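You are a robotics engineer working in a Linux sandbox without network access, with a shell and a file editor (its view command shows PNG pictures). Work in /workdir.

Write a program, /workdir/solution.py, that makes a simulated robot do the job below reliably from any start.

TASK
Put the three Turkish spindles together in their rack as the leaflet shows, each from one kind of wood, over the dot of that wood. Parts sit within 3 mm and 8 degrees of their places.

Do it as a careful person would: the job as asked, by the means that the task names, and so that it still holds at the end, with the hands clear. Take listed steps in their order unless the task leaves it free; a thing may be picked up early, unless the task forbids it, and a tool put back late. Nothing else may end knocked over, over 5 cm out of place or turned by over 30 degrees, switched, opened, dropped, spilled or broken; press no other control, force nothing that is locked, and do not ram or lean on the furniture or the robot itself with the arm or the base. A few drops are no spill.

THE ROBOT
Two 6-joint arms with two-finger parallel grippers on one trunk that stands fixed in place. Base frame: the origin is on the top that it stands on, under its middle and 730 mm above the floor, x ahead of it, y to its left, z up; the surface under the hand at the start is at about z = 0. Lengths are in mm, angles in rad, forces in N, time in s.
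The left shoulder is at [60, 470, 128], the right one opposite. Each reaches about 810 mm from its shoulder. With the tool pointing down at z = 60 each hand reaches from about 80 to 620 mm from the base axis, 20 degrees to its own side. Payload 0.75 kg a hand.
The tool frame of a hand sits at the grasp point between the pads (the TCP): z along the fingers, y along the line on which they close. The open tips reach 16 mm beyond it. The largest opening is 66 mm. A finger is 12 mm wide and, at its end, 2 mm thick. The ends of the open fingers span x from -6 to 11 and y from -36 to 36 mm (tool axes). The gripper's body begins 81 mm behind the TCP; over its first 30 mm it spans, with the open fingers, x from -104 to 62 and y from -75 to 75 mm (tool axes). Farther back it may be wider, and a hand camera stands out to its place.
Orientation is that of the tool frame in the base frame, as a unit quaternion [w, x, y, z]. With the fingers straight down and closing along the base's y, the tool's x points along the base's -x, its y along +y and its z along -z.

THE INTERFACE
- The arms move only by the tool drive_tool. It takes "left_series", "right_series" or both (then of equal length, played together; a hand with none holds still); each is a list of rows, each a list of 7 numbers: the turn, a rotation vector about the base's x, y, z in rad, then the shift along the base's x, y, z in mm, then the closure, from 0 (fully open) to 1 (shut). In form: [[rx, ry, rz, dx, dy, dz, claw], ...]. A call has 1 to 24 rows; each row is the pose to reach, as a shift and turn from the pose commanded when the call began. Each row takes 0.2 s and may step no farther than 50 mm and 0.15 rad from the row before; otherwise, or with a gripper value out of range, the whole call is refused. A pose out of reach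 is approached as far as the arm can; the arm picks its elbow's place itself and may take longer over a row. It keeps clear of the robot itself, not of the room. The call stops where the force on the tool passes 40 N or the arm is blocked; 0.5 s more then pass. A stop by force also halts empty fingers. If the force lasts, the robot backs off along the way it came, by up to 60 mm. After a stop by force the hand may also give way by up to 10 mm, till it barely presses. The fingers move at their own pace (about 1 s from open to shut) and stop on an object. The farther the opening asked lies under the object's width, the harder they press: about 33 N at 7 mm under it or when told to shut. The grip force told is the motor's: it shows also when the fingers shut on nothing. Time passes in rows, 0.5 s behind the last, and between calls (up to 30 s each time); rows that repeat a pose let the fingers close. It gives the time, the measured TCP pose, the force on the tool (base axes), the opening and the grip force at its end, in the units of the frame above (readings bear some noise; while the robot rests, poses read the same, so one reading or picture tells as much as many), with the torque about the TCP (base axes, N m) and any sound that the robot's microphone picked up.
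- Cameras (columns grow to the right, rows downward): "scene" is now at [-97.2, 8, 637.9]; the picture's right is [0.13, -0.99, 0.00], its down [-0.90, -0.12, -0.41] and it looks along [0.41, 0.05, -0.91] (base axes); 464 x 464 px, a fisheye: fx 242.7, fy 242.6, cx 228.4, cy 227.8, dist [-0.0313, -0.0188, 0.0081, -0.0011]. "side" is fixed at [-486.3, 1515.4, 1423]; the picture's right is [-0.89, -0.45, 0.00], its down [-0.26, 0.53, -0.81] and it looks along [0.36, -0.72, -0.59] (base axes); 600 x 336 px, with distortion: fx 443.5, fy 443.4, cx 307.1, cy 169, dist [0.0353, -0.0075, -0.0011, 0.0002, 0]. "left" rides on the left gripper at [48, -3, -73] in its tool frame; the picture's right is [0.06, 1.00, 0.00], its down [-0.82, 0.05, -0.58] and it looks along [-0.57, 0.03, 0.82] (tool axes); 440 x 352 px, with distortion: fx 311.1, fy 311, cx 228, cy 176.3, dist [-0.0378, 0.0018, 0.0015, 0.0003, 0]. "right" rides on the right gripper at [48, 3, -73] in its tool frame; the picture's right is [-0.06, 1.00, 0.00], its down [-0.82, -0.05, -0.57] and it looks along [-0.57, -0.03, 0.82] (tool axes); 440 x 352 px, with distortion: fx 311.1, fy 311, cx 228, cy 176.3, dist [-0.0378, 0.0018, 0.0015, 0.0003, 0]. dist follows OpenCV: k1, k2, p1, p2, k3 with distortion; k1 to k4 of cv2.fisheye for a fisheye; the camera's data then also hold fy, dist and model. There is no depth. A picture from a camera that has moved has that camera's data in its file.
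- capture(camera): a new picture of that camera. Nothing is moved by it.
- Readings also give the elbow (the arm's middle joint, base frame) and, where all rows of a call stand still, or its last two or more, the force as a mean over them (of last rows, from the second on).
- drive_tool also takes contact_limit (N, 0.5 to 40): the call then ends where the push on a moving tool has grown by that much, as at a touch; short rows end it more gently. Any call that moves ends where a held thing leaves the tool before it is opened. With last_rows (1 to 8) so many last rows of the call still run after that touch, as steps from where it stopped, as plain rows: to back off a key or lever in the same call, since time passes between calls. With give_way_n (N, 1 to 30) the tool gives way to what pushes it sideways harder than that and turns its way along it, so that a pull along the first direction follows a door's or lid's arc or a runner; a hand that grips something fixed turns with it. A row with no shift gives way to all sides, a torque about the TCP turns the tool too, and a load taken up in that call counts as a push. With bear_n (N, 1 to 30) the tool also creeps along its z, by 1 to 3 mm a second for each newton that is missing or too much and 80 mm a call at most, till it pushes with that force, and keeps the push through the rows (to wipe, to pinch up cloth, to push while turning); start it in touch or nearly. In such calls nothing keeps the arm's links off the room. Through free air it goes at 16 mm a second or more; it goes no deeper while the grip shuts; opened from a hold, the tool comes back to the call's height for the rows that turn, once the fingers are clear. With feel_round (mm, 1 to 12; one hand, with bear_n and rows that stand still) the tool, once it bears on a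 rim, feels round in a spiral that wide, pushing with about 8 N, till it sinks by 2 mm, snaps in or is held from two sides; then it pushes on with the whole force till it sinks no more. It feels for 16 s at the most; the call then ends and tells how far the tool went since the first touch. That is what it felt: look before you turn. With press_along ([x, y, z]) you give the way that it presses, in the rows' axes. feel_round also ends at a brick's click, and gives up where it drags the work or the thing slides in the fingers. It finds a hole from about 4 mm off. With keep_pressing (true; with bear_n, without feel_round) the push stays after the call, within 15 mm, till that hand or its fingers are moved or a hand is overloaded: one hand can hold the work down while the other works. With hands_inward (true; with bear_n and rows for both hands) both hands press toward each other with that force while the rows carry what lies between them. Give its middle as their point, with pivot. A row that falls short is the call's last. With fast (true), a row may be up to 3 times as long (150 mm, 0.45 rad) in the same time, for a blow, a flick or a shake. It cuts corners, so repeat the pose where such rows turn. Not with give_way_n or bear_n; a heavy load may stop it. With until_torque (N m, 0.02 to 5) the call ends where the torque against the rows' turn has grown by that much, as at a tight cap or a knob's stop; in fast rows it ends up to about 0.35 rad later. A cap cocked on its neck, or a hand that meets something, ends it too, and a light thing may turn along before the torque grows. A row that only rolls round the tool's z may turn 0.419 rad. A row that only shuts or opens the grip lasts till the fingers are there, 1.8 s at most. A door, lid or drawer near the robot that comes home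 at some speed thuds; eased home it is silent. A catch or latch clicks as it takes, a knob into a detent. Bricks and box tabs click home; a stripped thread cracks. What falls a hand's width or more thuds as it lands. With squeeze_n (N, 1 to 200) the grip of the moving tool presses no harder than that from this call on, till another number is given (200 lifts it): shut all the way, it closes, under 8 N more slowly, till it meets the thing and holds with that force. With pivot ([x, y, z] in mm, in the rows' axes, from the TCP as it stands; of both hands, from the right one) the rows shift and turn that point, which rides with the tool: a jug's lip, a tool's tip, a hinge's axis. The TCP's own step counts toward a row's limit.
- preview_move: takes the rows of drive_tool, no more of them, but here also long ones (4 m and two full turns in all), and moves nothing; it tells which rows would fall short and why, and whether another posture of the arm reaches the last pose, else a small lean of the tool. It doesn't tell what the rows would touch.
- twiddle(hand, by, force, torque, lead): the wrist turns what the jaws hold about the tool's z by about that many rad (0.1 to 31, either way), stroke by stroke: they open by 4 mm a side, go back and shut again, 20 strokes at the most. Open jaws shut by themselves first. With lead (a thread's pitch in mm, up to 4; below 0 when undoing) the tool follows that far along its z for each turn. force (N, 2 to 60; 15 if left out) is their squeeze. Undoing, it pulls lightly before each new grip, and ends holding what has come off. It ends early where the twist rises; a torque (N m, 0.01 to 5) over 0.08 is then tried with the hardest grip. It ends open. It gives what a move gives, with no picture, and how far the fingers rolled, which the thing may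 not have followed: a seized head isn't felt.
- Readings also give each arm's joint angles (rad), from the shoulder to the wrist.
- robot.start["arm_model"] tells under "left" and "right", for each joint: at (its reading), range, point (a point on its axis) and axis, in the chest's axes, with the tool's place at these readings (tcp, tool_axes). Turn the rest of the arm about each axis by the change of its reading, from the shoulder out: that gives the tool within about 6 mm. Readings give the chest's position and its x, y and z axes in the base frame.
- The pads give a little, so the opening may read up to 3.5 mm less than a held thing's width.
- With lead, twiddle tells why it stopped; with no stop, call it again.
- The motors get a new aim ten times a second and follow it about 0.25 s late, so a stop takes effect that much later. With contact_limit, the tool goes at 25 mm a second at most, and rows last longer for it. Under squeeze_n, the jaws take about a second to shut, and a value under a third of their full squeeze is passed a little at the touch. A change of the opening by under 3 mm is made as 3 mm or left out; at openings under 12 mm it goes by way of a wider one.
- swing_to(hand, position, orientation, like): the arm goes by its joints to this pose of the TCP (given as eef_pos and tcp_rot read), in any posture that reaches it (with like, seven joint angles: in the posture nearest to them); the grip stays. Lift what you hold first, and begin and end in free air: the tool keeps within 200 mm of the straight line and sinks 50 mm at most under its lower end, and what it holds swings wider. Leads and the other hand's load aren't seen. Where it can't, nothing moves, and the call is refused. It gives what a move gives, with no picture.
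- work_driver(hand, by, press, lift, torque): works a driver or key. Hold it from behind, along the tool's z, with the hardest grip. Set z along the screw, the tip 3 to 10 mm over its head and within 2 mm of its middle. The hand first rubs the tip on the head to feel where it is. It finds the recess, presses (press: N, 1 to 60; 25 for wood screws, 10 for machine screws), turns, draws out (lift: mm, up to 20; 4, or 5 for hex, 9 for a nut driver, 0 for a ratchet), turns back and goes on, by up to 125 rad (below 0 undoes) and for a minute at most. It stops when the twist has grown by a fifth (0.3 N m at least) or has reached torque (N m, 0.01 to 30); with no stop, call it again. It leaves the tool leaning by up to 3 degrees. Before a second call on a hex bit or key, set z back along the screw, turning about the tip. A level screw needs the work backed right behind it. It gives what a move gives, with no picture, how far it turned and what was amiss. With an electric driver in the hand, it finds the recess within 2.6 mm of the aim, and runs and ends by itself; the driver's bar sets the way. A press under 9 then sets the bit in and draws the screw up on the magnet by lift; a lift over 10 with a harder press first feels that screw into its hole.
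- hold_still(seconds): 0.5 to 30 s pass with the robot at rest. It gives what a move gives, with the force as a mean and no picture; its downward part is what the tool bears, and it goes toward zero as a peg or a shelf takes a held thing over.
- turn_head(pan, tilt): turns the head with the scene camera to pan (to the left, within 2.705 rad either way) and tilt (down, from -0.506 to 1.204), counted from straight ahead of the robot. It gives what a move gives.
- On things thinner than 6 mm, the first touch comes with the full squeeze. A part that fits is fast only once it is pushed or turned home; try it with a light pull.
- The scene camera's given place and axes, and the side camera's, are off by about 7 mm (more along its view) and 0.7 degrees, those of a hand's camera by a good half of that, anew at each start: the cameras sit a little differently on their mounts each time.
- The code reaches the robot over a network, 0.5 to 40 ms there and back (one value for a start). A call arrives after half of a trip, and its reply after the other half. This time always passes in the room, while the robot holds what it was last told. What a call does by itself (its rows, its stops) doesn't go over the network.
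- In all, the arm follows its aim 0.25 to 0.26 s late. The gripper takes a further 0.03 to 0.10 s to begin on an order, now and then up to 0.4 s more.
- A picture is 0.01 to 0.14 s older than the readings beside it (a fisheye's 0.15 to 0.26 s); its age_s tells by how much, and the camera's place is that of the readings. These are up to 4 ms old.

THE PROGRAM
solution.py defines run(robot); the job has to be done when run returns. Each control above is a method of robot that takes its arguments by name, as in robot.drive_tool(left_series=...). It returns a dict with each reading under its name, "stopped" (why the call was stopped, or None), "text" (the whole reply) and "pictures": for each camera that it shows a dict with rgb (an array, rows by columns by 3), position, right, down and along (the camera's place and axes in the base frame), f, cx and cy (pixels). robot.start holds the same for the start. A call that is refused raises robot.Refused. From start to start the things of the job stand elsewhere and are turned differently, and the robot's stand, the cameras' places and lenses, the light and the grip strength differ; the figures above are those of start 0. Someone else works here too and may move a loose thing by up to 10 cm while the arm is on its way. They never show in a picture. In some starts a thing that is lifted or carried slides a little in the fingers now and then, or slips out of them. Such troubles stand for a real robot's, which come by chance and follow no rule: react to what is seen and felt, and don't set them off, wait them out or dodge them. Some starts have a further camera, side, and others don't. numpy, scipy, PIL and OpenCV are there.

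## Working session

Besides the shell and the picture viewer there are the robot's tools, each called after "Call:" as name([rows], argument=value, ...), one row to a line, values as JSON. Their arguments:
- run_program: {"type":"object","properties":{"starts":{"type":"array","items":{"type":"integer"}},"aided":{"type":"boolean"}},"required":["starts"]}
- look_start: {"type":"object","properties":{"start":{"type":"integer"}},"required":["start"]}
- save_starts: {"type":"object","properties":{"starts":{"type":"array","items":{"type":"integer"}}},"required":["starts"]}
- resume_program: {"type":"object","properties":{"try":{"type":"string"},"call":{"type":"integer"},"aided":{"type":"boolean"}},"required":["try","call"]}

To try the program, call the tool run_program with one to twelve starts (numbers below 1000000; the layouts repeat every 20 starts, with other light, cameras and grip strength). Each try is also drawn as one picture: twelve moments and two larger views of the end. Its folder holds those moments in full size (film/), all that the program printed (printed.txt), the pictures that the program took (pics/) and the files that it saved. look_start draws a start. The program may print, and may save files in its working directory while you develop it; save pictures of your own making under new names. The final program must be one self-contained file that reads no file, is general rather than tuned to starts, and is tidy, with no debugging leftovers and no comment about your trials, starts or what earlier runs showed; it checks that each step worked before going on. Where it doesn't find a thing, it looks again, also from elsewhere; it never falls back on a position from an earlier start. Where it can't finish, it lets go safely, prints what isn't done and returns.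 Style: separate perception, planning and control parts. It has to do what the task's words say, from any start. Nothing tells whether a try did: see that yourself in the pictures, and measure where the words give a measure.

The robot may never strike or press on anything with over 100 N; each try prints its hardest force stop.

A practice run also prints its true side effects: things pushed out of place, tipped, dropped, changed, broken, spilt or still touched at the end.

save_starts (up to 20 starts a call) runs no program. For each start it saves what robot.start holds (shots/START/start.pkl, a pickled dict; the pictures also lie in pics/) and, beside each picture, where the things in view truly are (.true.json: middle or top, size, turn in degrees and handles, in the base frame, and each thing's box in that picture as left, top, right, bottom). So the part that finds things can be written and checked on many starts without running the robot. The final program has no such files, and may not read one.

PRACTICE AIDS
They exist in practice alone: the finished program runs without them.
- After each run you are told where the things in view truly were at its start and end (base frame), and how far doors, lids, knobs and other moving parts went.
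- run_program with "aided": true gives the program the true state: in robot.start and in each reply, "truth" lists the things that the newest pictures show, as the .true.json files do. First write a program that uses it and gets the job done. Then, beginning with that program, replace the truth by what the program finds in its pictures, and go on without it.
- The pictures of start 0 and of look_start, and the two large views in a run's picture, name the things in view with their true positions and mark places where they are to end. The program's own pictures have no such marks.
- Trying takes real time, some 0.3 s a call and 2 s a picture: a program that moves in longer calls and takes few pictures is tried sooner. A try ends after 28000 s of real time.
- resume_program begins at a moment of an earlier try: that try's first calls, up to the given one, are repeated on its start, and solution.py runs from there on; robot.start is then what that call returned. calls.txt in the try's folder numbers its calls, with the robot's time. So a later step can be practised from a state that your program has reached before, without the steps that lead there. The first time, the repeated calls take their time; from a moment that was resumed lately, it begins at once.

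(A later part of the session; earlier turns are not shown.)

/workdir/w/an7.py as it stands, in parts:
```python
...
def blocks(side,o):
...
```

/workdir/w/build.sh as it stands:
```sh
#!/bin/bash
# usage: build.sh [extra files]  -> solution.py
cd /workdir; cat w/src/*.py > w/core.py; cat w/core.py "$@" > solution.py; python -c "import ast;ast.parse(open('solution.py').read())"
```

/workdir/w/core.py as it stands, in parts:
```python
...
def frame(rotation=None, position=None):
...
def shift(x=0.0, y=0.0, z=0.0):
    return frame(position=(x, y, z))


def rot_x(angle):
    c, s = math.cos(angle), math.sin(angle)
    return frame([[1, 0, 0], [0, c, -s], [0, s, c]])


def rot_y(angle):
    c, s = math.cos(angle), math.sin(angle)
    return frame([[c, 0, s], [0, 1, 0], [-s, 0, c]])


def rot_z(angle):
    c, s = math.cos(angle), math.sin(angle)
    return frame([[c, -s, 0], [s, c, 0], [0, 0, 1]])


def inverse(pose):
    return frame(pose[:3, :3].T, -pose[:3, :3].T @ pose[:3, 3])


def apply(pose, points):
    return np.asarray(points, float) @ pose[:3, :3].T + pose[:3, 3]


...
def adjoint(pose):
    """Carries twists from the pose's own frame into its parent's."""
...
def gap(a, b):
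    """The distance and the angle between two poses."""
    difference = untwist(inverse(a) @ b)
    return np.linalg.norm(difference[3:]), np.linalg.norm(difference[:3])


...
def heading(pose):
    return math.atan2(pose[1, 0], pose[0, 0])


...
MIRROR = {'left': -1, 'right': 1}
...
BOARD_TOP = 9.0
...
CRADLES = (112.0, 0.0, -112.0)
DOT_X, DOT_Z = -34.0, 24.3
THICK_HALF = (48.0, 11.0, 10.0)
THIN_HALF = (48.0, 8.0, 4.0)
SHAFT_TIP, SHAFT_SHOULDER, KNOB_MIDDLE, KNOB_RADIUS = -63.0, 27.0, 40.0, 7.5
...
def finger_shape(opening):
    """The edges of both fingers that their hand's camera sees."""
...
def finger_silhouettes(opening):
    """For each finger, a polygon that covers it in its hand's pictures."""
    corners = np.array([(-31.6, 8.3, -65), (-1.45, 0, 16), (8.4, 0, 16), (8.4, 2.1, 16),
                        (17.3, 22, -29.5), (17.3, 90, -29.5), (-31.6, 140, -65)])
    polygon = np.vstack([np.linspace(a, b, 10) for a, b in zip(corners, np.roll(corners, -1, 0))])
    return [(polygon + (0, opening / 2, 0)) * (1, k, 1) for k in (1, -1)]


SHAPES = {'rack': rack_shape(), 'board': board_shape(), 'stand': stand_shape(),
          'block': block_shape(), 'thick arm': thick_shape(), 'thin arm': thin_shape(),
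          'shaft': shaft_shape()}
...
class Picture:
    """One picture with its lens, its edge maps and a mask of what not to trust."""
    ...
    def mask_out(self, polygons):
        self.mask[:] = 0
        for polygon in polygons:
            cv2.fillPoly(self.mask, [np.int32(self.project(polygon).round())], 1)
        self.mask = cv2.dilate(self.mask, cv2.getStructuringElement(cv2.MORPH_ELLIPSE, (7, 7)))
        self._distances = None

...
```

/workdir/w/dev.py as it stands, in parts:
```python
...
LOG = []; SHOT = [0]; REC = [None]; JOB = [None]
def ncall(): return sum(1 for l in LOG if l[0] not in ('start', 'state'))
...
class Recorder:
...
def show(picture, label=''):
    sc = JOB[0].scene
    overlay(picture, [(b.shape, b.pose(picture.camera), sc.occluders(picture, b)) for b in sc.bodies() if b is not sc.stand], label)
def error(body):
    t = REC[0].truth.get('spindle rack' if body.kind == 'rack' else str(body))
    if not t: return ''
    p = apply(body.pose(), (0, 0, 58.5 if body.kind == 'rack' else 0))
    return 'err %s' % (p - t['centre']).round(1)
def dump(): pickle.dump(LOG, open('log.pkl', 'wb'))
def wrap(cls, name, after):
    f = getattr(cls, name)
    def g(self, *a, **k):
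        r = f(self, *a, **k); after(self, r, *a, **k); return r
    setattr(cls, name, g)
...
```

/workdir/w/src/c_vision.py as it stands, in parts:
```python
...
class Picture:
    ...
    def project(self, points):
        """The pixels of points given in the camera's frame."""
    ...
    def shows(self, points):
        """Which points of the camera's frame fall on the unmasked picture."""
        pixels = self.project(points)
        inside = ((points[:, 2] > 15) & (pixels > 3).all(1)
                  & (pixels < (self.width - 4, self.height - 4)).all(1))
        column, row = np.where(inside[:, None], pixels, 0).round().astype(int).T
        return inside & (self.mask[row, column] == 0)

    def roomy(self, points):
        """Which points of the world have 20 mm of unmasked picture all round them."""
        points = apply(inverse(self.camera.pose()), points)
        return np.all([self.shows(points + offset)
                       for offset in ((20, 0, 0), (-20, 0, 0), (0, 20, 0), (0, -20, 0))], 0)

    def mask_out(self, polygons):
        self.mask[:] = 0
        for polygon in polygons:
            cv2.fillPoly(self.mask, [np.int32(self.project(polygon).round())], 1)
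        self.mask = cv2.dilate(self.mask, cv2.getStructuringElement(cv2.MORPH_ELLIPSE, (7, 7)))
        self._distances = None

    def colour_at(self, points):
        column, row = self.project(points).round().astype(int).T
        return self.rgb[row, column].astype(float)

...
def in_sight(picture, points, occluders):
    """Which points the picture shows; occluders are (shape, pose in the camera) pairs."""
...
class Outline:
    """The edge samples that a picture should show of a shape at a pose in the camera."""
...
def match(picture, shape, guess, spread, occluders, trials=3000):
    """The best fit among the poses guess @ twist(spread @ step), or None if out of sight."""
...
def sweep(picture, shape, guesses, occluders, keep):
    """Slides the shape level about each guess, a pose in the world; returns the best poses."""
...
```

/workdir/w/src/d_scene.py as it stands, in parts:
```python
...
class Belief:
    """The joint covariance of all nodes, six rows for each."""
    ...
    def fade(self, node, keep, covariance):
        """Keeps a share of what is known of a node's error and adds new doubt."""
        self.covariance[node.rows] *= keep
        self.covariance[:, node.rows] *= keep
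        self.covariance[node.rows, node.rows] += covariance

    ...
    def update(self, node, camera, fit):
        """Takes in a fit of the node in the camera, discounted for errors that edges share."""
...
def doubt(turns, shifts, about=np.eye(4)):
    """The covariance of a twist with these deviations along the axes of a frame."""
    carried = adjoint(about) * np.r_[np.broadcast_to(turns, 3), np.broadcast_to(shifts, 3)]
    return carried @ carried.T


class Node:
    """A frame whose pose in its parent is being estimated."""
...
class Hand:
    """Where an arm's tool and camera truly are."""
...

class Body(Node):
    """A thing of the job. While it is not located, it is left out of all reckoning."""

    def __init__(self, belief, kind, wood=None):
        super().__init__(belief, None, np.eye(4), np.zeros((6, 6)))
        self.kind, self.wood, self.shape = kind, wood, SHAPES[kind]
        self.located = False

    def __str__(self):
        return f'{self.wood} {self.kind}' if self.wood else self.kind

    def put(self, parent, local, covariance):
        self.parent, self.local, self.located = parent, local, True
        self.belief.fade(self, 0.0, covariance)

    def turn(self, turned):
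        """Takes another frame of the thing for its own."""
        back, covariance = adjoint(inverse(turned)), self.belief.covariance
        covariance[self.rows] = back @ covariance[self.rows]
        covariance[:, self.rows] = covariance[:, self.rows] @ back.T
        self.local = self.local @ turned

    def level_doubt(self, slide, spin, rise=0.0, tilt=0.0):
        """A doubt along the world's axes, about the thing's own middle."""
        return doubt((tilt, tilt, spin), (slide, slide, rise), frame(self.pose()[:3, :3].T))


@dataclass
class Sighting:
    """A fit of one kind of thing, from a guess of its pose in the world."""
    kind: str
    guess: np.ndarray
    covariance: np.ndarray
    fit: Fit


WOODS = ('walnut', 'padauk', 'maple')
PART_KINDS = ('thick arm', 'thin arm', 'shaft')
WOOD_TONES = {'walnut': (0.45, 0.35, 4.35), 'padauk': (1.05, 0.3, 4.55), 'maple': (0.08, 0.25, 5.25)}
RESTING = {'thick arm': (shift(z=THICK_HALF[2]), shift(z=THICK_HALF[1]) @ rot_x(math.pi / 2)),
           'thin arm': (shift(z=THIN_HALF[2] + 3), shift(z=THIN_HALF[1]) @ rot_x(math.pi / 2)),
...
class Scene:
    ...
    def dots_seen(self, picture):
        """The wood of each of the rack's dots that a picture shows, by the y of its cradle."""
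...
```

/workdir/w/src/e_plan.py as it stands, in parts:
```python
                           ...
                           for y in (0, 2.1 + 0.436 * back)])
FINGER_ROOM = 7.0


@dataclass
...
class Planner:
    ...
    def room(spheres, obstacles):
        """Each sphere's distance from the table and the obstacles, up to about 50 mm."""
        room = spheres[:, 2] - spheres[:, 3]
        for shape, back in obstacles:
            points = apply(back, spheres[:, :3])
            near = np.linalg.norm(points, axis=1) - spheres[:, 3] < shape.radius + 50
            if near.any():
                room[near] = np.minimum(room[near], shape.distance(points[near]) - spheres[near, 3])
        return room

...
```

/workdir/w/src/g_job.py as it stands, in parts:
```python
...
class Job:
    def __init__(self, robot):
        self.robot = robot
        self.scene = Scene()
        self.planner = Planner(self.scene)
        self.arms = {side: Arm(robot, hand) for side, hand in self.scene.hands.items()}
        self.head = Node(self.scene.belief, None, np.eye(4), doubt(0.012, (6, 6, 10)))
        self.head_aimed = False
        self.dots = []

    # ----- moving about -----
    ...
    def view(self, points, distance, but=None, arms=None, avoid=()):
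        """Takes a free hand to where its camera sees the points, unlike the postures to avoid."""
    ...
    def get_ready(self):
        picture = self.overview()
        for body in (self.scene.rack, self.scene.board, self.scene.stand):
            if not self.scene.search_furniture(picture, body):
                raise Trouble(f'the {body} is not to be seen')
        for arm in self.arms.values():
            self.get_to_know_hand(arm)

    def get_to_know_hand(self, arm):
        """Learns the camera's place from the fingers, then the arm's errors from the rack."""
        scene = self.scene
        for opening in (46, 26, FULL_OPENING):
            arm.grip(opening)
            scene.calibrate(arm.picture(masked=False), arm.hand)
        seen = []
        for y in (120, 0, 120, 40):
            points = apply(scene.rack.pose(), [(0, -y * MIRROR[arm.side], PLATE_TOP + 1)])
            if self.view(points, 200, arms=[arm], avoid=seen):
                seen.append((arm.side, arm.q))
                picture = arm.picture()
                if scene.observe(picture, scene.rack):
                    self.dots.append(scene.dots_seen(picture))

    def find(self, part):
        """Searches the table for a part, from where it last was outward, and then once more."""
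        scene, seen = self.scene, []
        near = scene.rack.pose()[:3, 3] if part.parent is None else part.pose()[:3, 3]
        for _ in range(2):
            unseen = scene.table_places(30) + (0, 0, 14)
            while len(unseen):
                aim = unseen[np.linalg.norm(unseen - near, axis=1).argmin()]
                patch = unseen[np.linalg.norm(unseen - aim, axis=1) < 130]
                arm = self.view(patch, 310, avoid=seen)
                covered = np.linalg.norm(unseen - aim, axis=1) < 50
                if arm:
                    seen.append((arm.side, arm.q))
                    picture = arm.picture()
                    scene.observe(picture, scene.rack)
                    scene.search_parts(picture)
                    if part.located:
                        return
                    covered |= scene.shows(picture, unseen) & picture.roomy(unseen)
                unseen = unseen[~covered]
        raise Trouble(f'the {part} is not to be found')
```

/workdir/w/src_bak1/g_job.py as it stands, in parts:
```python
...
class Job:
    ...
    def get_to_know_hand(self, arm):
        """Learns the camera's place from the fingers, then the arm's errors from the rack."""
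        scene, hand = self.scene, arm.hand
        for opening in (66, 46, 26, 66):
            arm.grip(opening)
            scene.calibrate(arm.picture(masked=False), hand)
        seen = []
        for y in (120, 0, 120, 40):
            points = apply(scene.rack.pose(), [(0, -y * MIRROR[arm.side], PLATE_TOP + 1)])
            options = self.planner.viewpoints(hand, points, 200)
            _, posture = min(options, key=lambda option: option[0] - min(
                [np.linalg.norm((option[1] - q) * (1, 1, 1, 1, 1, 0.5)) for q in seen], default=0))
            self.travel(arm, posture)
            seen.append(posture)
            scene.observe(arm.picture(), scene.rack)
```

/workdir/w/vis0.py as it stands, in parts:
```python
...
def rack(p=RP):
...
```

View /workdir/w/a.png

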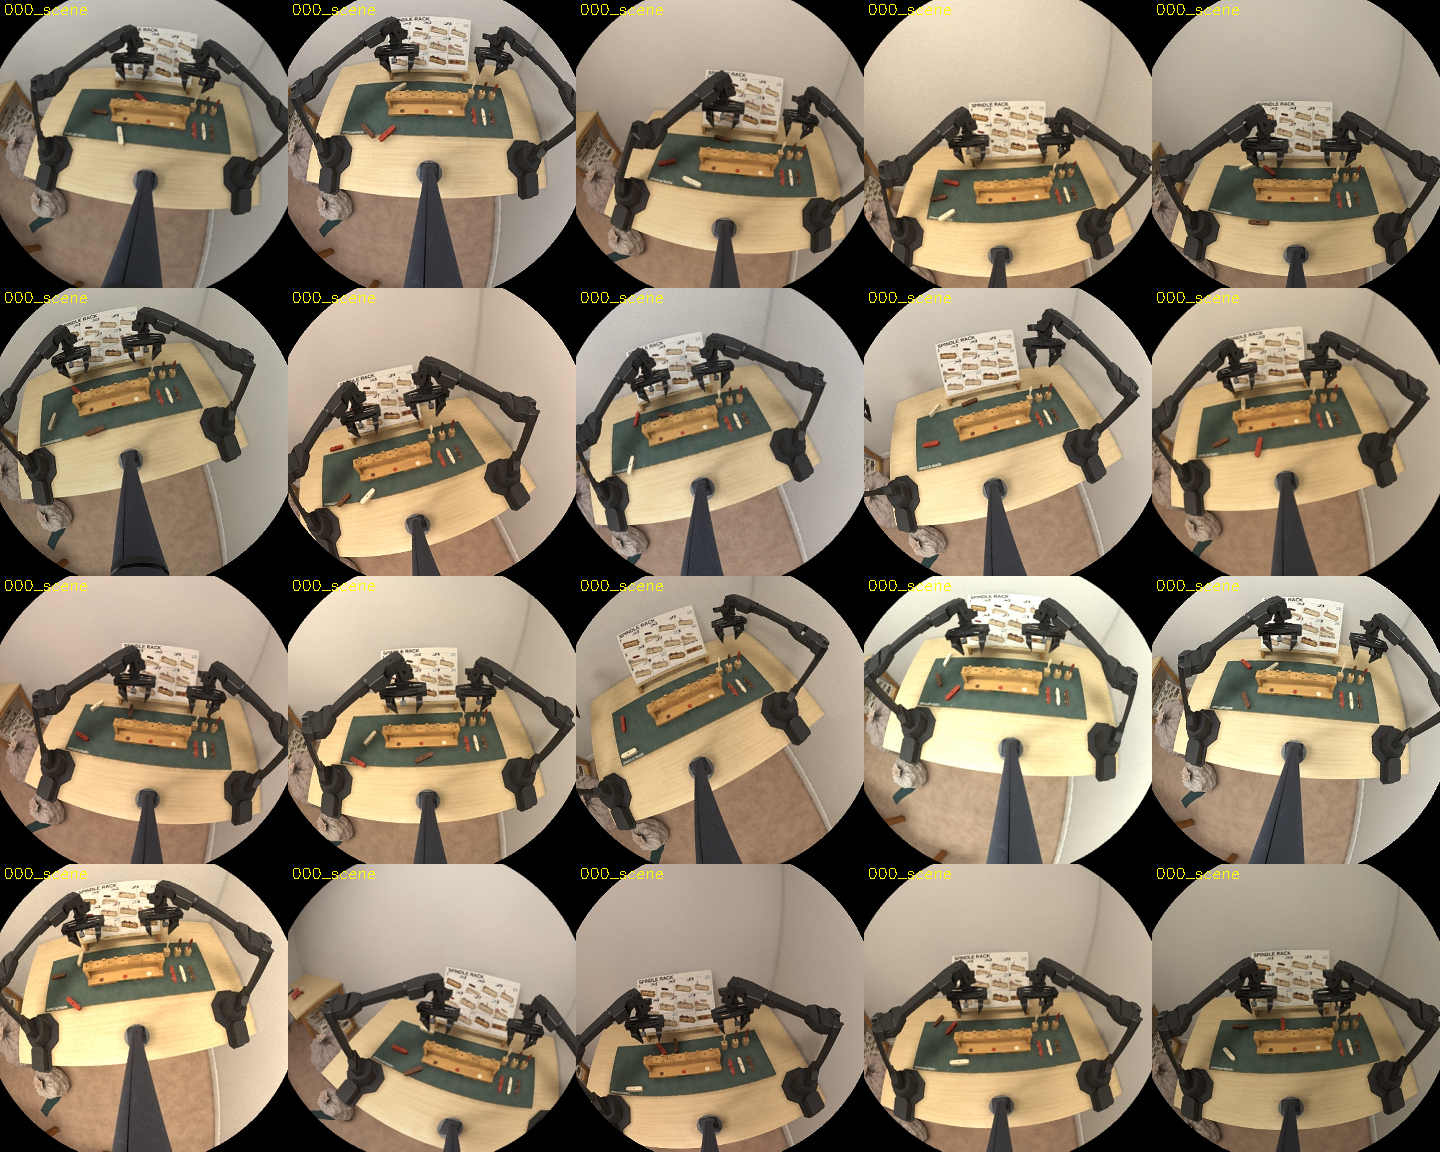

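```bash
cd /workdir; python - <<'E'
p='w/src/d_scene.py'; s=open(p).read()
a=s.index("class Body(Node)")
s=s[:a]+'''class Body(Node):
    """A thing of the job. While it is not located, it is left out of all reckoning."""

    def __init__(self, belief, kind):
        super().__init__(belief, None, np.eye(4), np.zeros((6, 6)))
        self.kind, self.shape = kind, SHAPES[kind]
        self.located = False

    def __str__(self):
        return self.kind

    def put(self, parent, local, covariance):
        self.parent, self.local, self.located = parent, local, True
        self.belief.fade(self, 0.0, covariance)

    def turn(self, turned):
        """Takes another frame of the thing for its own."""
        back, covariance = adjoint(inverse(turned)), self.belief.covariance
        covariance[self.rows] = back @ covariance[self.rows]
        covariance[:, self.rows] = covariance[:, self.rows] @ back.T
        self.local = self.local @ turned

    def level_doubt(self, slide, spin, rise=0.0, tilt=0.0):
        """A doubt along the world's axes, about the thing's own middle."""
        return doubt((tilt, tilt, spin), (slide, slide, rise), frame(self.pose()[:3, :3].T))


class Part(Body):
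    """A part of a spindle, with the evidence for each wood that its colours have given."""

    def __init__(self, belief, kind, wood):
        super().__init__(belief, kind)
        self.wood, self.votes = wood, np.zeros(len(WOODS))
        self.inspected = False

    def __str__(self):
        return f'{self.wood} {self.kind}'


# =============================================================================
# Perception: the scene
# =============================================================================

WOODS = ('walnut', 'padauk', 'maple')
PART_KINDS = ('thick arm', 'thin arm', 'shaft')
WOOD_TONES = np.array([(0.45, 0.35, 4.4), (1.0, 0.3, 4.6), (0.08, 0.25, 5.25)])
RESTING = {'thick arm': (shift(z=THICK_HALF[2]), shift(z=THICK_HALF[1]) @ rot_x(math.pi / 2)),
           'thin arm': (shift(z=THIN_HALF[2] + 3), shift(z=THIN_HALF[1]) @ rot_x(math.pi / 2)),
           'shaft': tuple(shift(z=5.5) @ rot_y(way * (math.pi / 2 - 0.06)) for way in (1, -1))}


def wood_votes(colours):
    """The log likelihood of each wood for these colours, above 0 where it fits them."""
    if len(colours) < 3:
        return np.zeros(len(WOODS))
    red, green, blue = np.log(np.median(colours, axis=0) + 4)
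    misses = ((red - green, green - blue, (red + green) / 2) - WOOD_TONES) / (0.2, 0.2, 0.4)
    return 4 - 0.5 * np.minimum((misses ** 2).sum(1), 20)


def sort_woods(votes):
    """The likeliest woods of three things that are each of another wood."""
    order = max(itertools.permutations(range(len(WOODS))),
                key=lambda order: sum(row[k] for row, k in zip(votes, order)))
    return [WOODS[k] for k in order]


@dataclass
class Sighting:
    """A fit of one kind of thing, from a guess of its pose in the world."""
    kind: str
    guess: np.ndarray
    covariance: np.ndarray
    fit: Fit


class Scene:
    """All that is known of the hands and the things, and the ways to learn more from a picture."""

    def __init__(self):
        self.belief = Belief()
        self.world = Node(self.belief, None, np.eye(4), np.zeros((6, 6)))
        self.hands = {side: Hand(self.belief, side) for side in MIRROR}
        self.rack, self.board, self.stand = (Body(self.belief, kind)
                                             for kind in ('rack', 'board', 'stand'))
        self.parts = [Part(self.belief, kind, wood) for wood in WOODS for kind in PART_KINDS]
        self.blocks = [Body(self.belief, 'block') for _ in WOODS]
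        self.scout = Body(self.belief, 'block')
        self.dot_votes = np.zeros((len(CRADLES), len(WOODS)))

    def bodies(self):
        every = (self.rack, self.board, self.stand, *self.parts, *self.blocks)
        return [body for body in every if body.located]

    def part(self, wood, kind):
        return next(part for part in self.parts if (part.wood, part.kind) == (wood, kind))

    def cradle(self, wood):
        """The y, in the rack's frame, of the cradle over the dot of a wood."""
        return CRADLES[sort_woods(self.dot_votes).index(wood)]

    def floor_at(self, position):
        """The height of the board or the table under a position."""
        x, y, _ = apply(inverse(self.board.pose()), position)
        return BOARD_TOP if abs(x) < 165 and abs(y) < 440 else 0.0

    def occluders(self, picture, but=None):
        return [(body.shape, body.pose(picture.camera)) for body in self.bodies()
                if body not in (but, self.board)]

    def expected(self, picture, body):
        """How much of a body's edges a picture should show."""
        return Outline(picture, body.shape, body.pose(picture.camera),
                       self.occluders(picture, body)).weights.sum()

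    # ----- colours -----

    def votes_at(self, picture, points, but=None):
        """The wood votes for those points, given in the camera's frame, that are in sight."""
        return wood_votes(picture.colour_at(
            points[in_sight(picture, points, self.occluders(picture, but))]))

    def vote(self, picture, part):
        part.votes += self.votes_at(picture, apply(part.pose(picture.camera), part.shape.core), part)
        alike = [other for other in self.parts if other.kind == part.kind]
        for other, wood in zip(alike, sort_woods([other.votes for other in alike])):
            other.wood = wood

    def read_dots(self, picture):
        ring = np.array([(DOT_X + 5 * math.cos(a), 5 * math.sin(a), DOT_Z + 0.5) for a in range(6)])
        for votes, y in zip(self.dot_votes, CRADLES):
            votes += self.votes_at(picture, apply(self.rack.pose(picture.camera), ring + (0, y, 0)))

    # ----- following what is known -----

    def fit(self, picture, node, shape, extra=0.0, turned=np.eye(4)):
        """Fits a shape near where the filter expects it, with extra doubt and a trial turn."""
        jacobian = node.jacobian(picture.camera)
        back = adjoint(inverse(turned))
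        expected = back @ (jacobian @ self.belief.covariance @ jacobian.T + extra) @ back.T
        spread = np.linalg.cholesky(1.5 * expected + doubt(0.002, 0.15))
        return match(picture, shape, node.pose(picture.camera) @ turned, spread,
                     self.occluders(picture, node))

    def observe(self, picture, body, *doubts, turns=(), least=0.55):
        """Updates a body from a picture, if it shows there; the doubts say how it may have moved."""
        options = [(0.0, np.eye(4), 0.0)]
        options += [(extra, turned, 4.0) for extra in doubts for turned in (np.eye(4), *turns)]
        results = []
        for extra, turned, cost in options:
            fit = self.fit(picture, body, body.shape, extra, turned)
            if (fit and fit.amount >= 20 and fit.support >= least
                    and self.votes_at(picture, apply(fit.pose, body.shape.core), body).max() >= 0):
                results.append((fit.score * (1 - cost / 200) - cost, fit, extra, turned))
        if not results:
            return None
        _, fit, extra, turned = max(results, key=lambda result: result[0])
        self.belief.fade(body, 1.0, extra)
        body.turn(turned)
        self.belief.update(body, picture.camera, fit)
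        if body is self.rack:
            self.read_dots(picture)
        elif body in self.parts:
            self.vote(picture, body)
        return fit

    def calibrate(self, picture, hand):
        """Learns the camera's place in the hand from the fingers that it shows."""
        fit = self.fit(picture, hand.tool, finger_shape(hand.opening))
        if fit is None or fit.support < 0.72:
            return False
        self.belief.update(hand.tool, hand.camera, fit)
        return True

    # ----- searching for what is not -----

    def search(self, picture, kind, guesses, rise, tilt, but=None):
        """The places near the guesses where the picture shows a shape, the best first."""
        shape, found = SHAPES[kind], []
        for pose in sweep(picture, shape, guesses, self.occluders(picture), 4):
            self.scout.put(self.world, pose, 0.0)
            covariance = self.scout.level_doubt(5, 0.07, rise, tilt)
            fit = self.fit(picture, self.scout, shape, covariance)
            if fit and fit.amount >= 35:
                found.append(Sighting(kind, pose, covariance, fit))
        return sorted(found, key=lambda sighting: -sighting.fit.score)

    def locate(self, picture, body, sighting):
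        body.put(self.world, sighting.guess, sighting.covariance)
        self.belief.update(body, picture.camera, sighting.fit)
        if body in self.parts:
            body.votes[:], body.inspected = 0, False
            self.vote(picture, body)

    def search_furniture(self, picture, body):
        """Looks for the rack, the board or the leaflet stand all over the table."""
        xs = range(420, 661, CELL) if body is self.stand else range(200, 441, CELL)
        height = BOARD_TOP if body is self.rack else 0.0
        guesses = [shift(x, y, height) @ rot_z(math.radians(yaw)) for x in xs
                   for y in range(-240, 241, CELL) for yaw in range(-24, 25, 4)]
        body.located = False
        for sighting in self.search(picture, body.kind, guesses, 0.3, 0.003):
            if sighting.fit.support > 0.5:
                self.locate(picture, body, sighting)
                return True
        return False

    def places_in_view(self, picture):
        """Points on the table, one for each cell, that the picture shows from near by."""
        places = np.array([(x, y, self.floor_at((x, y, 0)))
                           for x in range(90, 580, CELL) for y in range(-540, 541, CELL)])
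        seen = apply(inverse(picture.camera.pose()), places)
        inside = (abs(picture.project(seen) - picture.centre) < picture.centre + 20).all(1)
        return places[inside & (np.linalg.norm(seen, axis=1) < 440)]

    def vacant(self, picture, sighting, others):
        """Whether a sighting is none of the others, which are known already."""
        return all(gap(sighting.fit.pose, other.pose(picture.camera))[0] > 20
                   for other in others if other.located)

    def search_parts(self, picture):
        """Locates the parts that lie in a picture or stand in their blocks."""
        places, sightings = self.places_in_view(picture), []
        self.search_blocks(picture, places)
        for kind in PART_KINDS:
            guesses = [shift(*place) @ rot_z(math.radians(yaw)) @ resting for place in places
                       for resting in RESTING[kind] for yaw in range(0, 180, 10)]
            sightings += self.search(picture, kind, guesses, 3.0, 0.05)
        taken = []
        for sighting in sorted(sightings, key=lambda sighting: -sighting.fit.score):
            fit, core = sighting.fit, SHAPES[sighting.kind].core
            if fit.support < 0.66 or any(gap(fit.pose, other)[0] < 25 for other in taken):
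                continue
            taken.append(fit.pose)
            part = self.missing(sighting.kind)
            if (part and self.vacant(picture, sighting, self.parts)
                    and self.votes_at(picture, apply(fit.pose, core)).max() > 0):
                self.locate(picture, part, sighting)

    def missing(self, kind):
        return next((part for part in self.parts if part.kind == kind and not part.located), None)

    def search_blocks(self, picture, places):
        guesses = [shift(*place) @ rot_z(heading(self.board.pose())) for place in places]
        for sighting in self.search(picture, 'block', guesses, 0.3, 0.003):
            block = next((block for block in self.blocks if not block.located), None)
            if block and sighting.fit.support > 0.7 and self.vacant(picture, sighting, self.blocks):
                self.locate(picture, block, sighting)
        for block in self.blocks:
            shaft = self.missing('shaft')
            if shaft and block.located and not any(
                    part.located and part.parent is block for part in self.parts):
                shaft.put(block, shift(z=-SHAFT_TIP),
                          doubt((0.025, 0.025, 0), (1, 1, 0.5), shift(z=SHAFT_TIP)))
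                shaft.votes[:], shaft.inspected = 0, False
                shaft.located = self.observe(picture, shaft, least=0.62) is not None
'''
open(p,'w').write(s)
p='w/src/c_vision.py'; s=open(p).read()
a=s.index("    def roomy"); b=s.index("    def mask_out"); s=s[:a]+s[b:]
open(p,'w').write(s)
p='w/src/e_plan.py'; s=open(p).read()
s=s.replace('''        """Each sphere's distance from the table and the obstacles, up to about 50 mm."""
        room = spheres[:, 2] - spheres[:, 3]
''','''        """Each sphere's distance from the work space's bounds and the obstacles, up to 50 mm."""
        x, y, z, radius = spheres.T
        room = np.min([z, TABLE_DEPTH - x, TABLE_HALF_WIDTH - abs(y)], axis=0) - radius
''').replace("FINGER_ROOM = 7.0\n","FINGER_ROOM = 7.0\nTABLE_DEPTH, TABLE_HALF_WIDTH = 680.0, 640.0\n")
open(p,'w').write(s)
p='w/src/g_job.py'; s=open(p).read()
s=s.replace("        self.dots = []\n","").replace('''                picture = arm.picture()
                if scene.observe(picture, scene.rack):
                    self.dots.append(scene.dots_seen(picture))
''','''                scene.observe(arm.picture(), scene.rack)
''')
a=s.index("    def find(self")
s=s[:a]+'''    def search(self, near=None):
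        """Searches the table for the missing parts, from a point outward, then once more."""
        scene, seen = self.scene, []
        board = scene.board.pose()
        patch = np.array([(x, y, 20) for x in (-60, 0, 60) for y in (-60, 0, 60)])
        rounds = [apply(board, [(x, y, 0) for x in xs for y in range(-far, far + 1, 150)])
                  for xs, far in (((-85, 85), 375), ((-190, 0, 160), 450), ((-130, 110), 375))]
        if near is None:
            near = apply(board, (0, 900, 0))
        else:
            rounds.insert(0, np.tile(near * (1, 1, 0), (2, 1)))
        for aims in rounds:
            for aim in sorted(aims, key=lambda aim: np.linalg.norm(aim - near)):
                arm = self.view(aim + patch, 310, avoid=seen)
                if arm:
                    seen.append((arm.side, arm.q))
                    picture = arm.picture()
                    scene.observe(picture, scene.rack)
                    scene.search_parts(picture)
                if all(part.located for part in scene.parts):
                    return
'''
open(p,'w').write(s)
E
cat > w/exp3.py <<'E'
VERBOSE = False
COL = []
def _vote(self, r, picture, part):
    p = part.pose()[:3, 3]; t = min(REC[0].truth.values(), key=lambda t: np.linalg.norm(t['centre'] - p))
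    pts = apply(part.pose(picture.camera), part.shape.core); c = picture.colour_at(pts[in_sight(picture, pts, self.occluders(picture, part))])
    if len(c) >= 3 and np.linalg.norm(t['centre'] - p) < 15: COL.append((t['name'], ncall(), np.median(c, axis=0)))
wrap(Scene, 'vote', _vote)
def _dots(self, r, picture):
    ring = np.array([(DOT_X + 5 * math.cos(a), 5 * math.sin(a), DOT_Z + 0.5) for a in range(6)])
    for w, y in zip(WOODS, CRADLES):
        pts = apply(self.rack.pose(picture.camera), ring + (0, y, 0)); c = picture.colour_at(pts[in_sight(picture, pts, self.occluders(picture))])
        if len(c) >= 3: COL.append((w + ' dot', ncall(), np.median(c, axis=0)))
wrap(Scene, 'read_dots', _dots)
def _s(self, r, picture):
    for p in self.parts:
        if p.located: self.observe(picture, p)
    LOG.append(('state', {}, pickle.dumps((picture.camera.pose(), picture.camera.local, self.rack.pose(), self.board.pose(), self.stand.pose()))))
wrap(Scene, 'search_parts', _s)
say0 = say
def say(*a): pass
def run(robot):
    robot = Recorder(robot); job = JOB[0] = Job(robot); sc = job.scene
    try:
        t = time.time(); job.get_ready(); job.search()
        say0('done', round(time.time() - t), sort_woods(sc.dot_votes))
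        for part in sc.parts:
            e = np.linalg.norm((part.pose()[:3, 3] - sc.rack.pose()[:3, 3] - (0, 0, 58.5)) - (np.array(robot.truth[str(part)]['centre']) - robot.truth['spindle rack']['centre']))
            if not part.located or e > 4 or (part.kind != 'shaft' and abs(part.pose()[2, 2]) < 0.995): say0(part, part.located, error(part), part.pose()[2, :3])
    except Exception: traceback.print_exc(file=sys.stdout)
    dump(); pickle.dump(COL, open('col.pkl', 'wb'))
E
w/build.sh w/dev.py w/exp3.py
```

```text
(no output)
```

Call:
run_program(starts=[4,7,9,15,13], aided=true)

```text
start 4: the program ran to its end; ended at 119 s after 63 calls; force stops 0; side effects: none; picture: runs/011_start4/film.png
truly, at the start (base frame, mm): walnut thick arm middle [152.0, 172.0, 11.0], turned 93.0 degrees; walnut thin arm middle [275.0, -310.0, 19.0], turned -90.0 degrees; walnut shaft middle [406.0, -264.0, 72.0], turned -90.0 degrees; padauk thick arm middle [466.0, 157.0, 19.0], turned -131.0 degrees; padauk thin arm middle [275.0, -210.0, 19.0], turned -90.0 degrees; padauk shaft middle [404.0, -324.0, 72.0], turned -90.0 degrees; maple thick arm middle [489.0, 299.0, 19.0], turned 121.0 degrees; maple thin arm middle [275.0, -260.0, 19.0], turned -90.0 degrees; maple shaft middle [406.0, -204.0, 72.0], turned -90.0 degrees; spindle rack middle [315.0, 20.0, 68.0], turned -90.0 degrees; spindle rack kit board middle [335.0, 20.0, 27.0], turned -90.0 degrees; spindle rack leaflet middle [621.0, 20.0, 213.0], turned -90.0 degrees
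truly, at the end (base frame, mm): walnut thick arm middle [152.0, 172.0, 11.0], turned 93.0 degrees; walnut thin arm middle [275.0, -310.0, 19.0], turned -90.0 degrees; walnut shaft middle [406.0, -264.0, 72.0], turned -90.0 degrees; padauk thick arm middle [466.0, 157.0, 19.0], turned -131.0 degrees; padauk thin arm middle [275.0, -210.0, 19.0], turned -90.0 degrees; padauk shaft middle [404.0, -324.0, 72.0], turned -90.0 degrees; maple thick arm middle [489.0, 299.0, 19.0], turned 121.0 degrees; maple thin arm middle [275.0, -260.0, 19.0], turned -90.0 degrees; maple shaft middle [406.0, -204.0, 72.0], turned -90.0 degrees; spindle rack middle [315.0, 20.0, 68.0], turned -90.0 degrees; spindle rack kit board middle [335.0, 20.0, 27.0], turned -90.0 degrees
[63] done 187 ['walnut', 'padauk', 'maple']
[63] walnut thin arm True err [-89.4 719.8  -2.7] [-0.   -0.08  1.  ]
[63] walnut thick arm True err [ 7.8 -1.7  0.6] [-0.01  1.   -0.01]
[63] maple thin arm True err [-88.9 631.5  -3.2] [ 0.03 -0.09  1.  ]
[63] padauk thin arm True err [   9.3 -100.5   -3.2] [0.01 0.01 1.  ]

start 7: the program ran to its end; ended at 230 s after 102 calls; force stops 0; side effects: none; picture: runs/011_start7/film.png
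truly, at the start (base frame, mm): walnut thick arm middle [187.0, 312.0, 19.0], turned 123.0 degrees; walnut thin arm middle [275.0, -310.0, 19.0], turned -90.0 degrees; walnut shaft middle [406.0, -264.0, 72.0], turned -90.0 degrees; padauk thick arm middle [530.0, 358.0, 11.0], turned 91.0 degrees; padauk thin arm middle [275.0, -210.0, 19.0], turned -90.0 degrees; padauk shaft middle [404.0, -324.0, 72.0], turned -90.0 degrees; maple thick arm middle [183.0, 179.0, 19.0], turned -53.0 degrees; maple thin arm middle [275.0, -260.0, 19.0], turned -90.0 degrees; maple shaft middle [406.0, -204.0, 72.0], turned -90.0 degrees; spindle rack middle [315.0, 20.0, 68.0], turned -90.0 degrees; spindle rack kit board middle [335.0, 20.0, 27.0], turned -90.0 degrees; spindle rack leaflet middle [621.0, 20.0, 213.0], turned -90.0 degrees
truly, at the end (base frame, mm): walnut thick arm middle [187.0, 312.0, 19.0], turned 123.0 degrees; walnut thin arm middle [275.0, -310.0, 19.0], turned -90.0 degrees; walnut shaft middle [406.0, -264.0, 72.0], turned -90.0 degrees; padauk thick arm middle [530.0, 358.0, 11.0], turned 91.0 degrees; padauk thin arm middle [275.0, -210.0, 19.0], turned -90.0 degrees; padauk shaft middle [404.0, -324.0, 72.0], turned -90.0 degrees; maple thick arm middle [183.0, 179.0, 19.0], turned -53.0 degrees; maple thin arm middle [275.0, -260.0, 19.0], turned -90.0 degrees; maple shaft middle [406.0, -204.0, 72.0], turned -90.0 degrees; spindle rack middle [315.0, 20.0, 68.0], turned -90.0 degrees; spindle rack kit board middle [335.0, 20.0, 27.0], turned -90.0 degrees; spindle rack leaflet middle [621.0, 20.0, 213.0], turned -90.0 degrees
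[102] done 330 ['walnut', 'padauk', 'maple']
[102] maple thin arm True err [-93.  659.9 -12.9] [-0.    0.01  1.  ]
[102] padauk thick arm True err [ 5.5  0.6 -2.1] [0.   1.   0.01]
[102] padauk thin arm True err [ 31.8 675.4 -17.8] [ 0.04  0.98 -0.19]
[102] padauk shaft True err [176.1 280.8 -66.5] [-1.    0.    0.08]

start 9: the program ran to its end; ended at 121 s after 66 calls; force stops 0; side effects: none; picture: runs/011_start9/film.png
truly, at the start (base frame, mm): walnut thick arm middle [496.0, 16.0, 19.0], turned -80.0 degrees; walnut thin arm middle [275.0, -410.0, 19.0], turned -90.0 degrees; walnut shaft middle [406.0, -364.0, 72.0], turned -90.0 degrees; padauk thick arm middle [293.0, 260.0, 19.0], turned 86.0 degrees; padauk thin arm middle [275.0, -310.0, 19.0], turned -90.0 degrees; padauk shaft middle [404.0, -424.0, 72.0], turned -90.0 degrees; maple thick arm middle [515.0, 231.0, 17.0], turned 142.0 degrees; maple thin arm middle [275.0, -360.0, 19.0], turned -90.0 degrees; maple shaft middle [406.0, -304.0, 72.0], turned -90.0 degrees; spindle rack middle [315.0, -80.0, 68.0], turned -90.0 degrees; spindle rack kit board middle [335.0, -80.0, 27.0], turned -90.0 degrees; spindle rack leaflet middle [621.0, -80.0, 213.0], turned -90.0 degrees
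truly, at the end (base frame, mm): walnut thick arm middle [496.0, 16.0, 19.0], turned -80.0 degrees; walnut thin arm middle [275.0, -410.0, 19.0], turned -90.0 degrees; walnut shaft middle [406.0, -364.0, 72.0], turned -90.0 degrees; padauk thick arm middle [293.0, 260.0, 19.0], turned 86.0 degrees; padauk thin arm middle [275.0, -310.0, 19.0], turned -90.0 degrees; padauk shaft middle [404.0, -424.0, 72.0], turned -90.0 degrees; maple thick arm middle [515.0, 231.0, 17.0], turned 142.0 degrees; maple thin arm middle [275.0, -360.0, 19.0], turned -90.0 degrees; maple shaft middle [406.0, -304.0, 72.0], turned -90.0 degrees; spindle rack middle [315.0, -80.0, 68.0], turned -90.0 degrees; spindle rack kit board middle [335.0, -80.0, 27.0], turned -90.0 degrees
[66] done 189 ['walnut', 'padauk', 'maple']
[66] padauk thin arm True err [-92.4 624.9  -4.9] [0.04 0.02 1.  ]
[66] maple thick arm True err [ 5.9  2.5 -1.9] [0.13 0.09 0.99]
[66] maple thin arm True err [-92.2 634.4  -5.7] [-0.   -0.01  1.  ]

start 15: the program ran to its end; ended at 122 s after 63 calls; force stops 0; side effects: none; picture: runs/011_start15/film.png
truly, at the start (base frame, mm): walnut thick arm middle [225.0, 254.0, 19.0], turned 31.0 degrees; walnut thin arm middle [275.0, -310.0, 19.0], turned -90.0 degrees; walnut shaft middle [406.0, -264.0, 72.0], turned -90.0 degrees; padauk thick arm middle [460.0, 317.0, 19.0], turned 50.0 degrees; padauk thin arm middle [275.0, -210.0, 19.0], turned -90.0 degrees; padauk shaft middle [404.0, -324.0, 72.0], turned -90.0 degrees; maple thick arm middle [430.0, 161.0, 19.0], turned 139.0 degrees; maple thin arm middle [275.0, -260.0, 19.0], turned -90.0 degrees; maple shaft middle [406.0, -204.0, 72.0], turned -90.0 degrees; spindle rack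 middle [315.0, 20.0, 68.0], turned -90.0 degrees; spindle rack kit board middle [335.0, 20.0, 27.0], turned -90.0 degrees; spindle rack leaflet middle [621.0, 20.0, 213.0], turned -90.0 degrees
truly, at the end (base frame, mm): walnut thick arm middle [225.0, 254.0, 19.0], turned 31.0 degrees; walnut thin arm middle [275.0, -310.0, 19.0], turned -90.0 degrees; walnut shaft middle [406.0, -264.0, 72.0], turned -90.0 degrees; padauk thick arm middle [460.0, 317.0, 19.0], turned 50.0 degrees; padauk thin arm middle [275.0, -210.0, 19.0], turned -90.0 degrees; padauk shaft middle [404.0, -324.0, 72.0], turned -90.0 degrees; maple thick arm middle [430.0, 161.0, 19.0], turned 139.0 degrees; maple thin arm middle [275.0, -260.0, 19.0], turned -90.0 degrees; maple shaft middle [406.0, -204.0, 72.0], turned -90.0 degrees; spindle rack middle [315.0, 20.0, 68.0], turned -90.0 degrees; spindle rack kit board middle [335.0, 20.0, 27.0], turned -90.0 degrees
[63] done 197 ['walnut', 'padauk', 'maple']
[63] walnut thin arm True err [-110.   718.   -11.7] [-0.03 -0.09  1.  ]
[63] padauk thin arm True err [-109.2  594.4  -12.9] [ 0.02 -0.08  1.  ]
[63] padauk shaft True err [-241.9    1.   -64.7] [ 1.   -0.    0.04]

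start 13: the program ran to its end; ended at 115 s after 63 calls; force stops 0; side effects: none; picture: runs/011_start13/film.png
truly, at the start (base frame, mm): walnut thick arm middle [396.0, -18.0, 19.0], turned -92.0 degrees; walnut thin arm middle [275.0, -410.0, 19.0], turned -90.0 degrees; walnut shaft middle [406.0, -364.0, 72.0], turned -90.0 degrees; padauk thick arm middle [378.0, 282.0, 19.0], turned 175.0 degrees; padauk thin arm middle [275.0, -310.0, 19.0], turned -90.0 degrees; padauk shaft middle [404.0, -424.0, 72.0], turned -90.0 degrees; maple thick arm middle [209.0, 289.0, 19.0], turned -90.0 degrees; maple thin arm middle [275.0, -360.0, 19.0], turned -90.0 degrees; maple shaft middle [406.0, -304.0, 72.0], turned -90.0 degrees; spindle rack middle [315.0, -80.0, 68.0], turned -90.0 degrees; spindle rack leaflet middle [621.0, -80.0, 213.0], turned -90.0 degrees; spindle rack kit board middle [335.0, -80.0, 27.0], turned -90.0 degrees
truly, at the end (base frame, mm): walnut thick arm middle [396.0, -18.0, 19.0], turned -92.0 degrees; walnut thin arm middle [275.0, -410.0, 19.0], turned -90.0 degrees; walnut shaft middle [406.0, -364.0, 72.0], turned -90.0 degrees; padauk thick arm middle [378.0, 282.0, 19.0], turned 175.0 degrees; padauk thin arm middle [275.0, -310.0, 19.0], turned -90.0 degrees; padauk shaft middle [404.0, -424.0, 72.0], turned -90.0 degrees; maple thick arm middle [209.0, 289.0, 19.0], turned -90.0 degrees; maple thin arm middle [275.0, -360.0, 19.0], turned -90.0 degrees; maple shaft middle [406.0, -304.0, 72.0], turned -90.0 degrees; spindle rack middle [315.0, -80.0, 68.0], turned -90.0 degrees; spindle rack kit board middle [335.0, -80.0, 27.0], turned -90.0 degrees
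[63] done 178 ['walnut', 'padauk', 'maple']
[63] walnut thin arm True err [-96.  686.6 -12.4] [ 0.01 -0.01  1.  ]
[63] padauk thin arm True err [-95.4 622.8 -12.3] [0.05 0.01 1.  ]
[63] maple thin arm True err [-116.2  570.   -10.8] [ 0.03  0.99 -0.12]
[63] padauk shaft True err [-241.8  195.   -64.1] [-1.   -0.    0.02]
```

```bash
cd /workdir; cat > w/replay.py <<'E'
"""offline replay of a logged run with the current source; usage: from replay import *"""
import pickle,sys,os
sys.path.insert(0,'/workdir/w')
exec(open('/workdir/w/core.py').read())
np.set_printoptions(precision=2,suppress=True,linewidth=200)
def load(run): return pickle.load(open(f'/workdir/runs/{run}/log.pkl','rb'))
def truth_of(L):
    T={}
    for n,kw,r in L:
        if isinstance(r,dict):
            for t in r.get('truth') or []: T.setdefault(t['name'],t)
    return T
def states(L):
    for i,(n,kw,r) in enumerate(L):
        if n=='state':
            cam,loc,rack,board,stand=pickle.loads(r); c=L[i-1]; side=c[1]['camera']
            sc=Scene()
            for b,T in ((sc.rack,rack),(sc.board,board),(sc.stand,stand)): b.put(sc.world,T,doubt(1e-4,.01))
            p=Picture(c[2]['pictures'][side],Node(sc.belief,None,cam,doubt(0.003,0.7)))
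            p.mask_out([apply(inverse(loc),g) for g in finger_silhouettes(66)])
            yield i,sc,p
E
cat > w/an13.py <<'E'
from replay import *
out=[]
for run in sys.argv[2:]:
    L=load(run); T=truth_of(L)
    for i,sc,p in states(L):
        off=sc.rack.pose()[:3,3]+(0,0,58.5)-T['spindle rack']['centre']
        places=sc.places_in_view(p); ss=[]
        for kind in PART_KINDS:
            guesses = [shift(*place) @ rot_z(math.radians(yaw)) @ resting for place in places for resting in RESTING[kind] for yaw in range(0, 180, 10)]
            ss+=sc.search(p,kind,guesses,3.0,0.05)
        for s in ss:
            c=(p.camera.pose()@s.fit.pose)[:3,3]-off
            t=min(T.values(),key=lambda t:np.linalg.norm(c-t['centre'])); d=np.linalg.norm(c-t['centre'])
            out.append((run,i,s.kind,s.fit.pose,s.fit.support,s.fit.amount,s.fit.score,t['name'],d,c))
pickle.dump(out,open(sys.argv[1],'wb'))
E
cd w; (python an13.py /tmp/f1.pkl 011_start4 011_start9 011_start13 & python an13.py /tmp/f2.pkl 011_start7 011_start15; wait); cd ..; python - <<'E'
import pickle,glob,numpy as np
np.set_printoptions(precision=2,suppress=True,linewidth=200)
for w in ('walnut','padauk','maple'):
  for kind in ('arm','shaft','dot'):
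    for f in sorted(glob.glob('/workdir/runs/011*/col.pkl')):
        C=np.array([c for n,i,c in pickle.load(open(f,'rb')) if n.startswith(w) and n.endswith(kind)])
        if not len(C): continue
        l=np.log(C+4); F=np.c_[l[:,0]-l[:,1],l[:,1]-l[:,2],(l[:,0]+l[:,1])/2]
        print(w,kind,f[18:25],len(C),np.median(F,0),F.min(0),F.max(0))
E
```

```text
walnut arm start13 4 [0.39 0.33 4.54] [0.38 0.31 4.39] [0.39 0.4  4.55]
walnut arm start15 3 [0.38 0.32 4.45] [0.38 0.32 3.8 ] [0.61 0.72 4.45]
walnut arm start4/ 6 [0.32 0.26 4.61] [0.32 0.26 4.4 ] [0.4  0.36 4.69]
walnut arm start7/ 16 [0.4  0.33 4.68] [0.19 0.15 4.22] [0.45 0.47 4.91]
walnut arm start9/ 6 [0.33 0.34 4.43] [0.31 0.33 4.21] [0.34 0.38 4.49]
walnut shaft start13 3 [0.48 0.58 4.15] [0.44 0.51 4.14] [0.5  0.6  4.27]
walnut shaft start15 3 [0.51 0.54 4.23] [0.49 0.51 4.22] [0.52 0.55 4.43]
walnut shaft start4/ 2 [0.41 0.52 4.17] [0.41 0.51 4.17] [0.41 0.53 4.17]
walnut shaft start7/ 5 [0.5  0.53 4.09] [0.46 0.48 3.95] [0.54 0.57 4.29]
walnut shaft start9/ 3 [0.46 0.6  3.89] [0.4  0.44 3.89] [0.46 0.6  4.26]
walnut dot start13 7 [0.43 0.38 4.54] [0.38 0.36 4.36] [0.47 0.46 4.68]
walnut dot start15 7 [0.44 0.39 4.72] [0.26 0.2  4.32] [0.49 0.45 4.87]
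walnut dot start4/ 8 [0.38 0.38 4.69] [0.24 0.2  4.41] [0.41 0.54 4.92]
walnut dot start7/ 10 [0.44 0.42 4.72] [0.3  0.23 4.31] [0.46 0.53 4.85]
walnut dot start9/ 7 [0.34 0.35 4.65] [0.26 0.22 4.53] [0.4 0.4 4.8]
padauk arm start13 5 [0.91 0.35 4.64] [0.68 0.17 3.95] [1.01 0.61 4.9 ]
padauk arm start15 1 [0.87 0.32 4.76] [0.87 0.32 4.76] [0.87 0.32 4.76]
padauk arm start4/ 4 [0.87 0.37 4.83] [0.67 0.29 4.76] [0.88 0.39 4.85]
padauk arm start7/ 12 [0.96 0.45 4.43] [0.85 0.32 4.28] [1.04 0.61 4.77]
padauk arm start9/ 6 [0.82 0.32 4.8 ] [0.65 0.2  3.99] [0.93 0.44 5.01]
padauk shaft start4/ 2 [0.94 0.53 4.34] [0.94 0.52 4.34] [0.95 0.54 4.34]
padauk shaft start9/ 2 [0.95 0.45 4.38] [0.95 0.45 4.38] [0.95 0.45 4.38]
padauk dot start13 9 [0.89 0.38 4.69] [0.68 0.23 4.65] [0.93 0.42 5.04]
padauk dot start15 8 [0.9  0.36 4.87] [0.67 0.21 4.38] [0.92 0.39 5.07]
padauk dot start4/ 8 [0.85 0.37 4.84] [0.8  0.32 4.53] [0.87 0.45 4.87]
padauk dot start7/ 13 [0.88 0.37 4.88] [0.75 0.28 4.43] [0.95 0.46 4.93]
padauk dot start9/ 8 [0.8  0.32 4.86] [0.43 0.2  4.68] [0.85 0.36 5.05]
maple arm start13 5 [0.05 0.2  5.48] [0.05 0.19 4.92] [0.15 0.3  5.53]
maple arm start15 9 [0.09 0.2  5.46] [0.   0.2  5.31] [0.11 0.23 5.56]
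maple arm start4/ 7 [0.12 0.31 5.05] [0.08 0.25 4.93] [0.12 0.34 5.52]
maple arm start7/ 9 [0.12 0.28 5.33] [-0.02  0.08  5.11] [0.15 0.3  5.56]
maple arm start9/ 4 [0.05 0.22 5.3 ] [0.04 0.21 4.96] [0.12 0.27 5.46]
maple shaft start13 3 [0.18 0.36 5.19] [0.17 0.3  5.19] [0.18 0.36 5.23]
maple shaft start15 4 [0.22 0.34 5.17] [0.19 0.29 4.94] [0.25 0.39 5.4 ]
maple shaft start4/ 2 [0.12 0.32 5.16] [0.12 0.32 5.16] [0.12 0.32 5.16]
maple shaft start7/ 2 [0.17 0.34 5.06] [0.17 0.34 5.06] [0.17 0.34 5.06]
maple shaft start9/ 3 [0.13 0.32 4.93] [0.1  0.25 4.93] [0.13 0.32 5.3 ]
maple dot start13 8 [0.09 0.23 5.45] [0.06 0.23 5.33] [0.17 0.3  5.53]
maple dot start15 5 [0.06 0.19 5.52] [0.   0.17 5.33] [0.11 0.24 5.56]
maple dot start4/ 8 [0.05 0.23 5.53] [0.   0.21 5.2 ] [0.12 0.29 5.56]
maple dot start7/ 9 [0.01 0.21 5.46] [0.   0.14 5.27] [0.15 0.28 5.55]
maple dot start9/ 6 [0.03 0.18 5.42] [0.02 0.13 5.32] [0.07 0.2  5.55]
```

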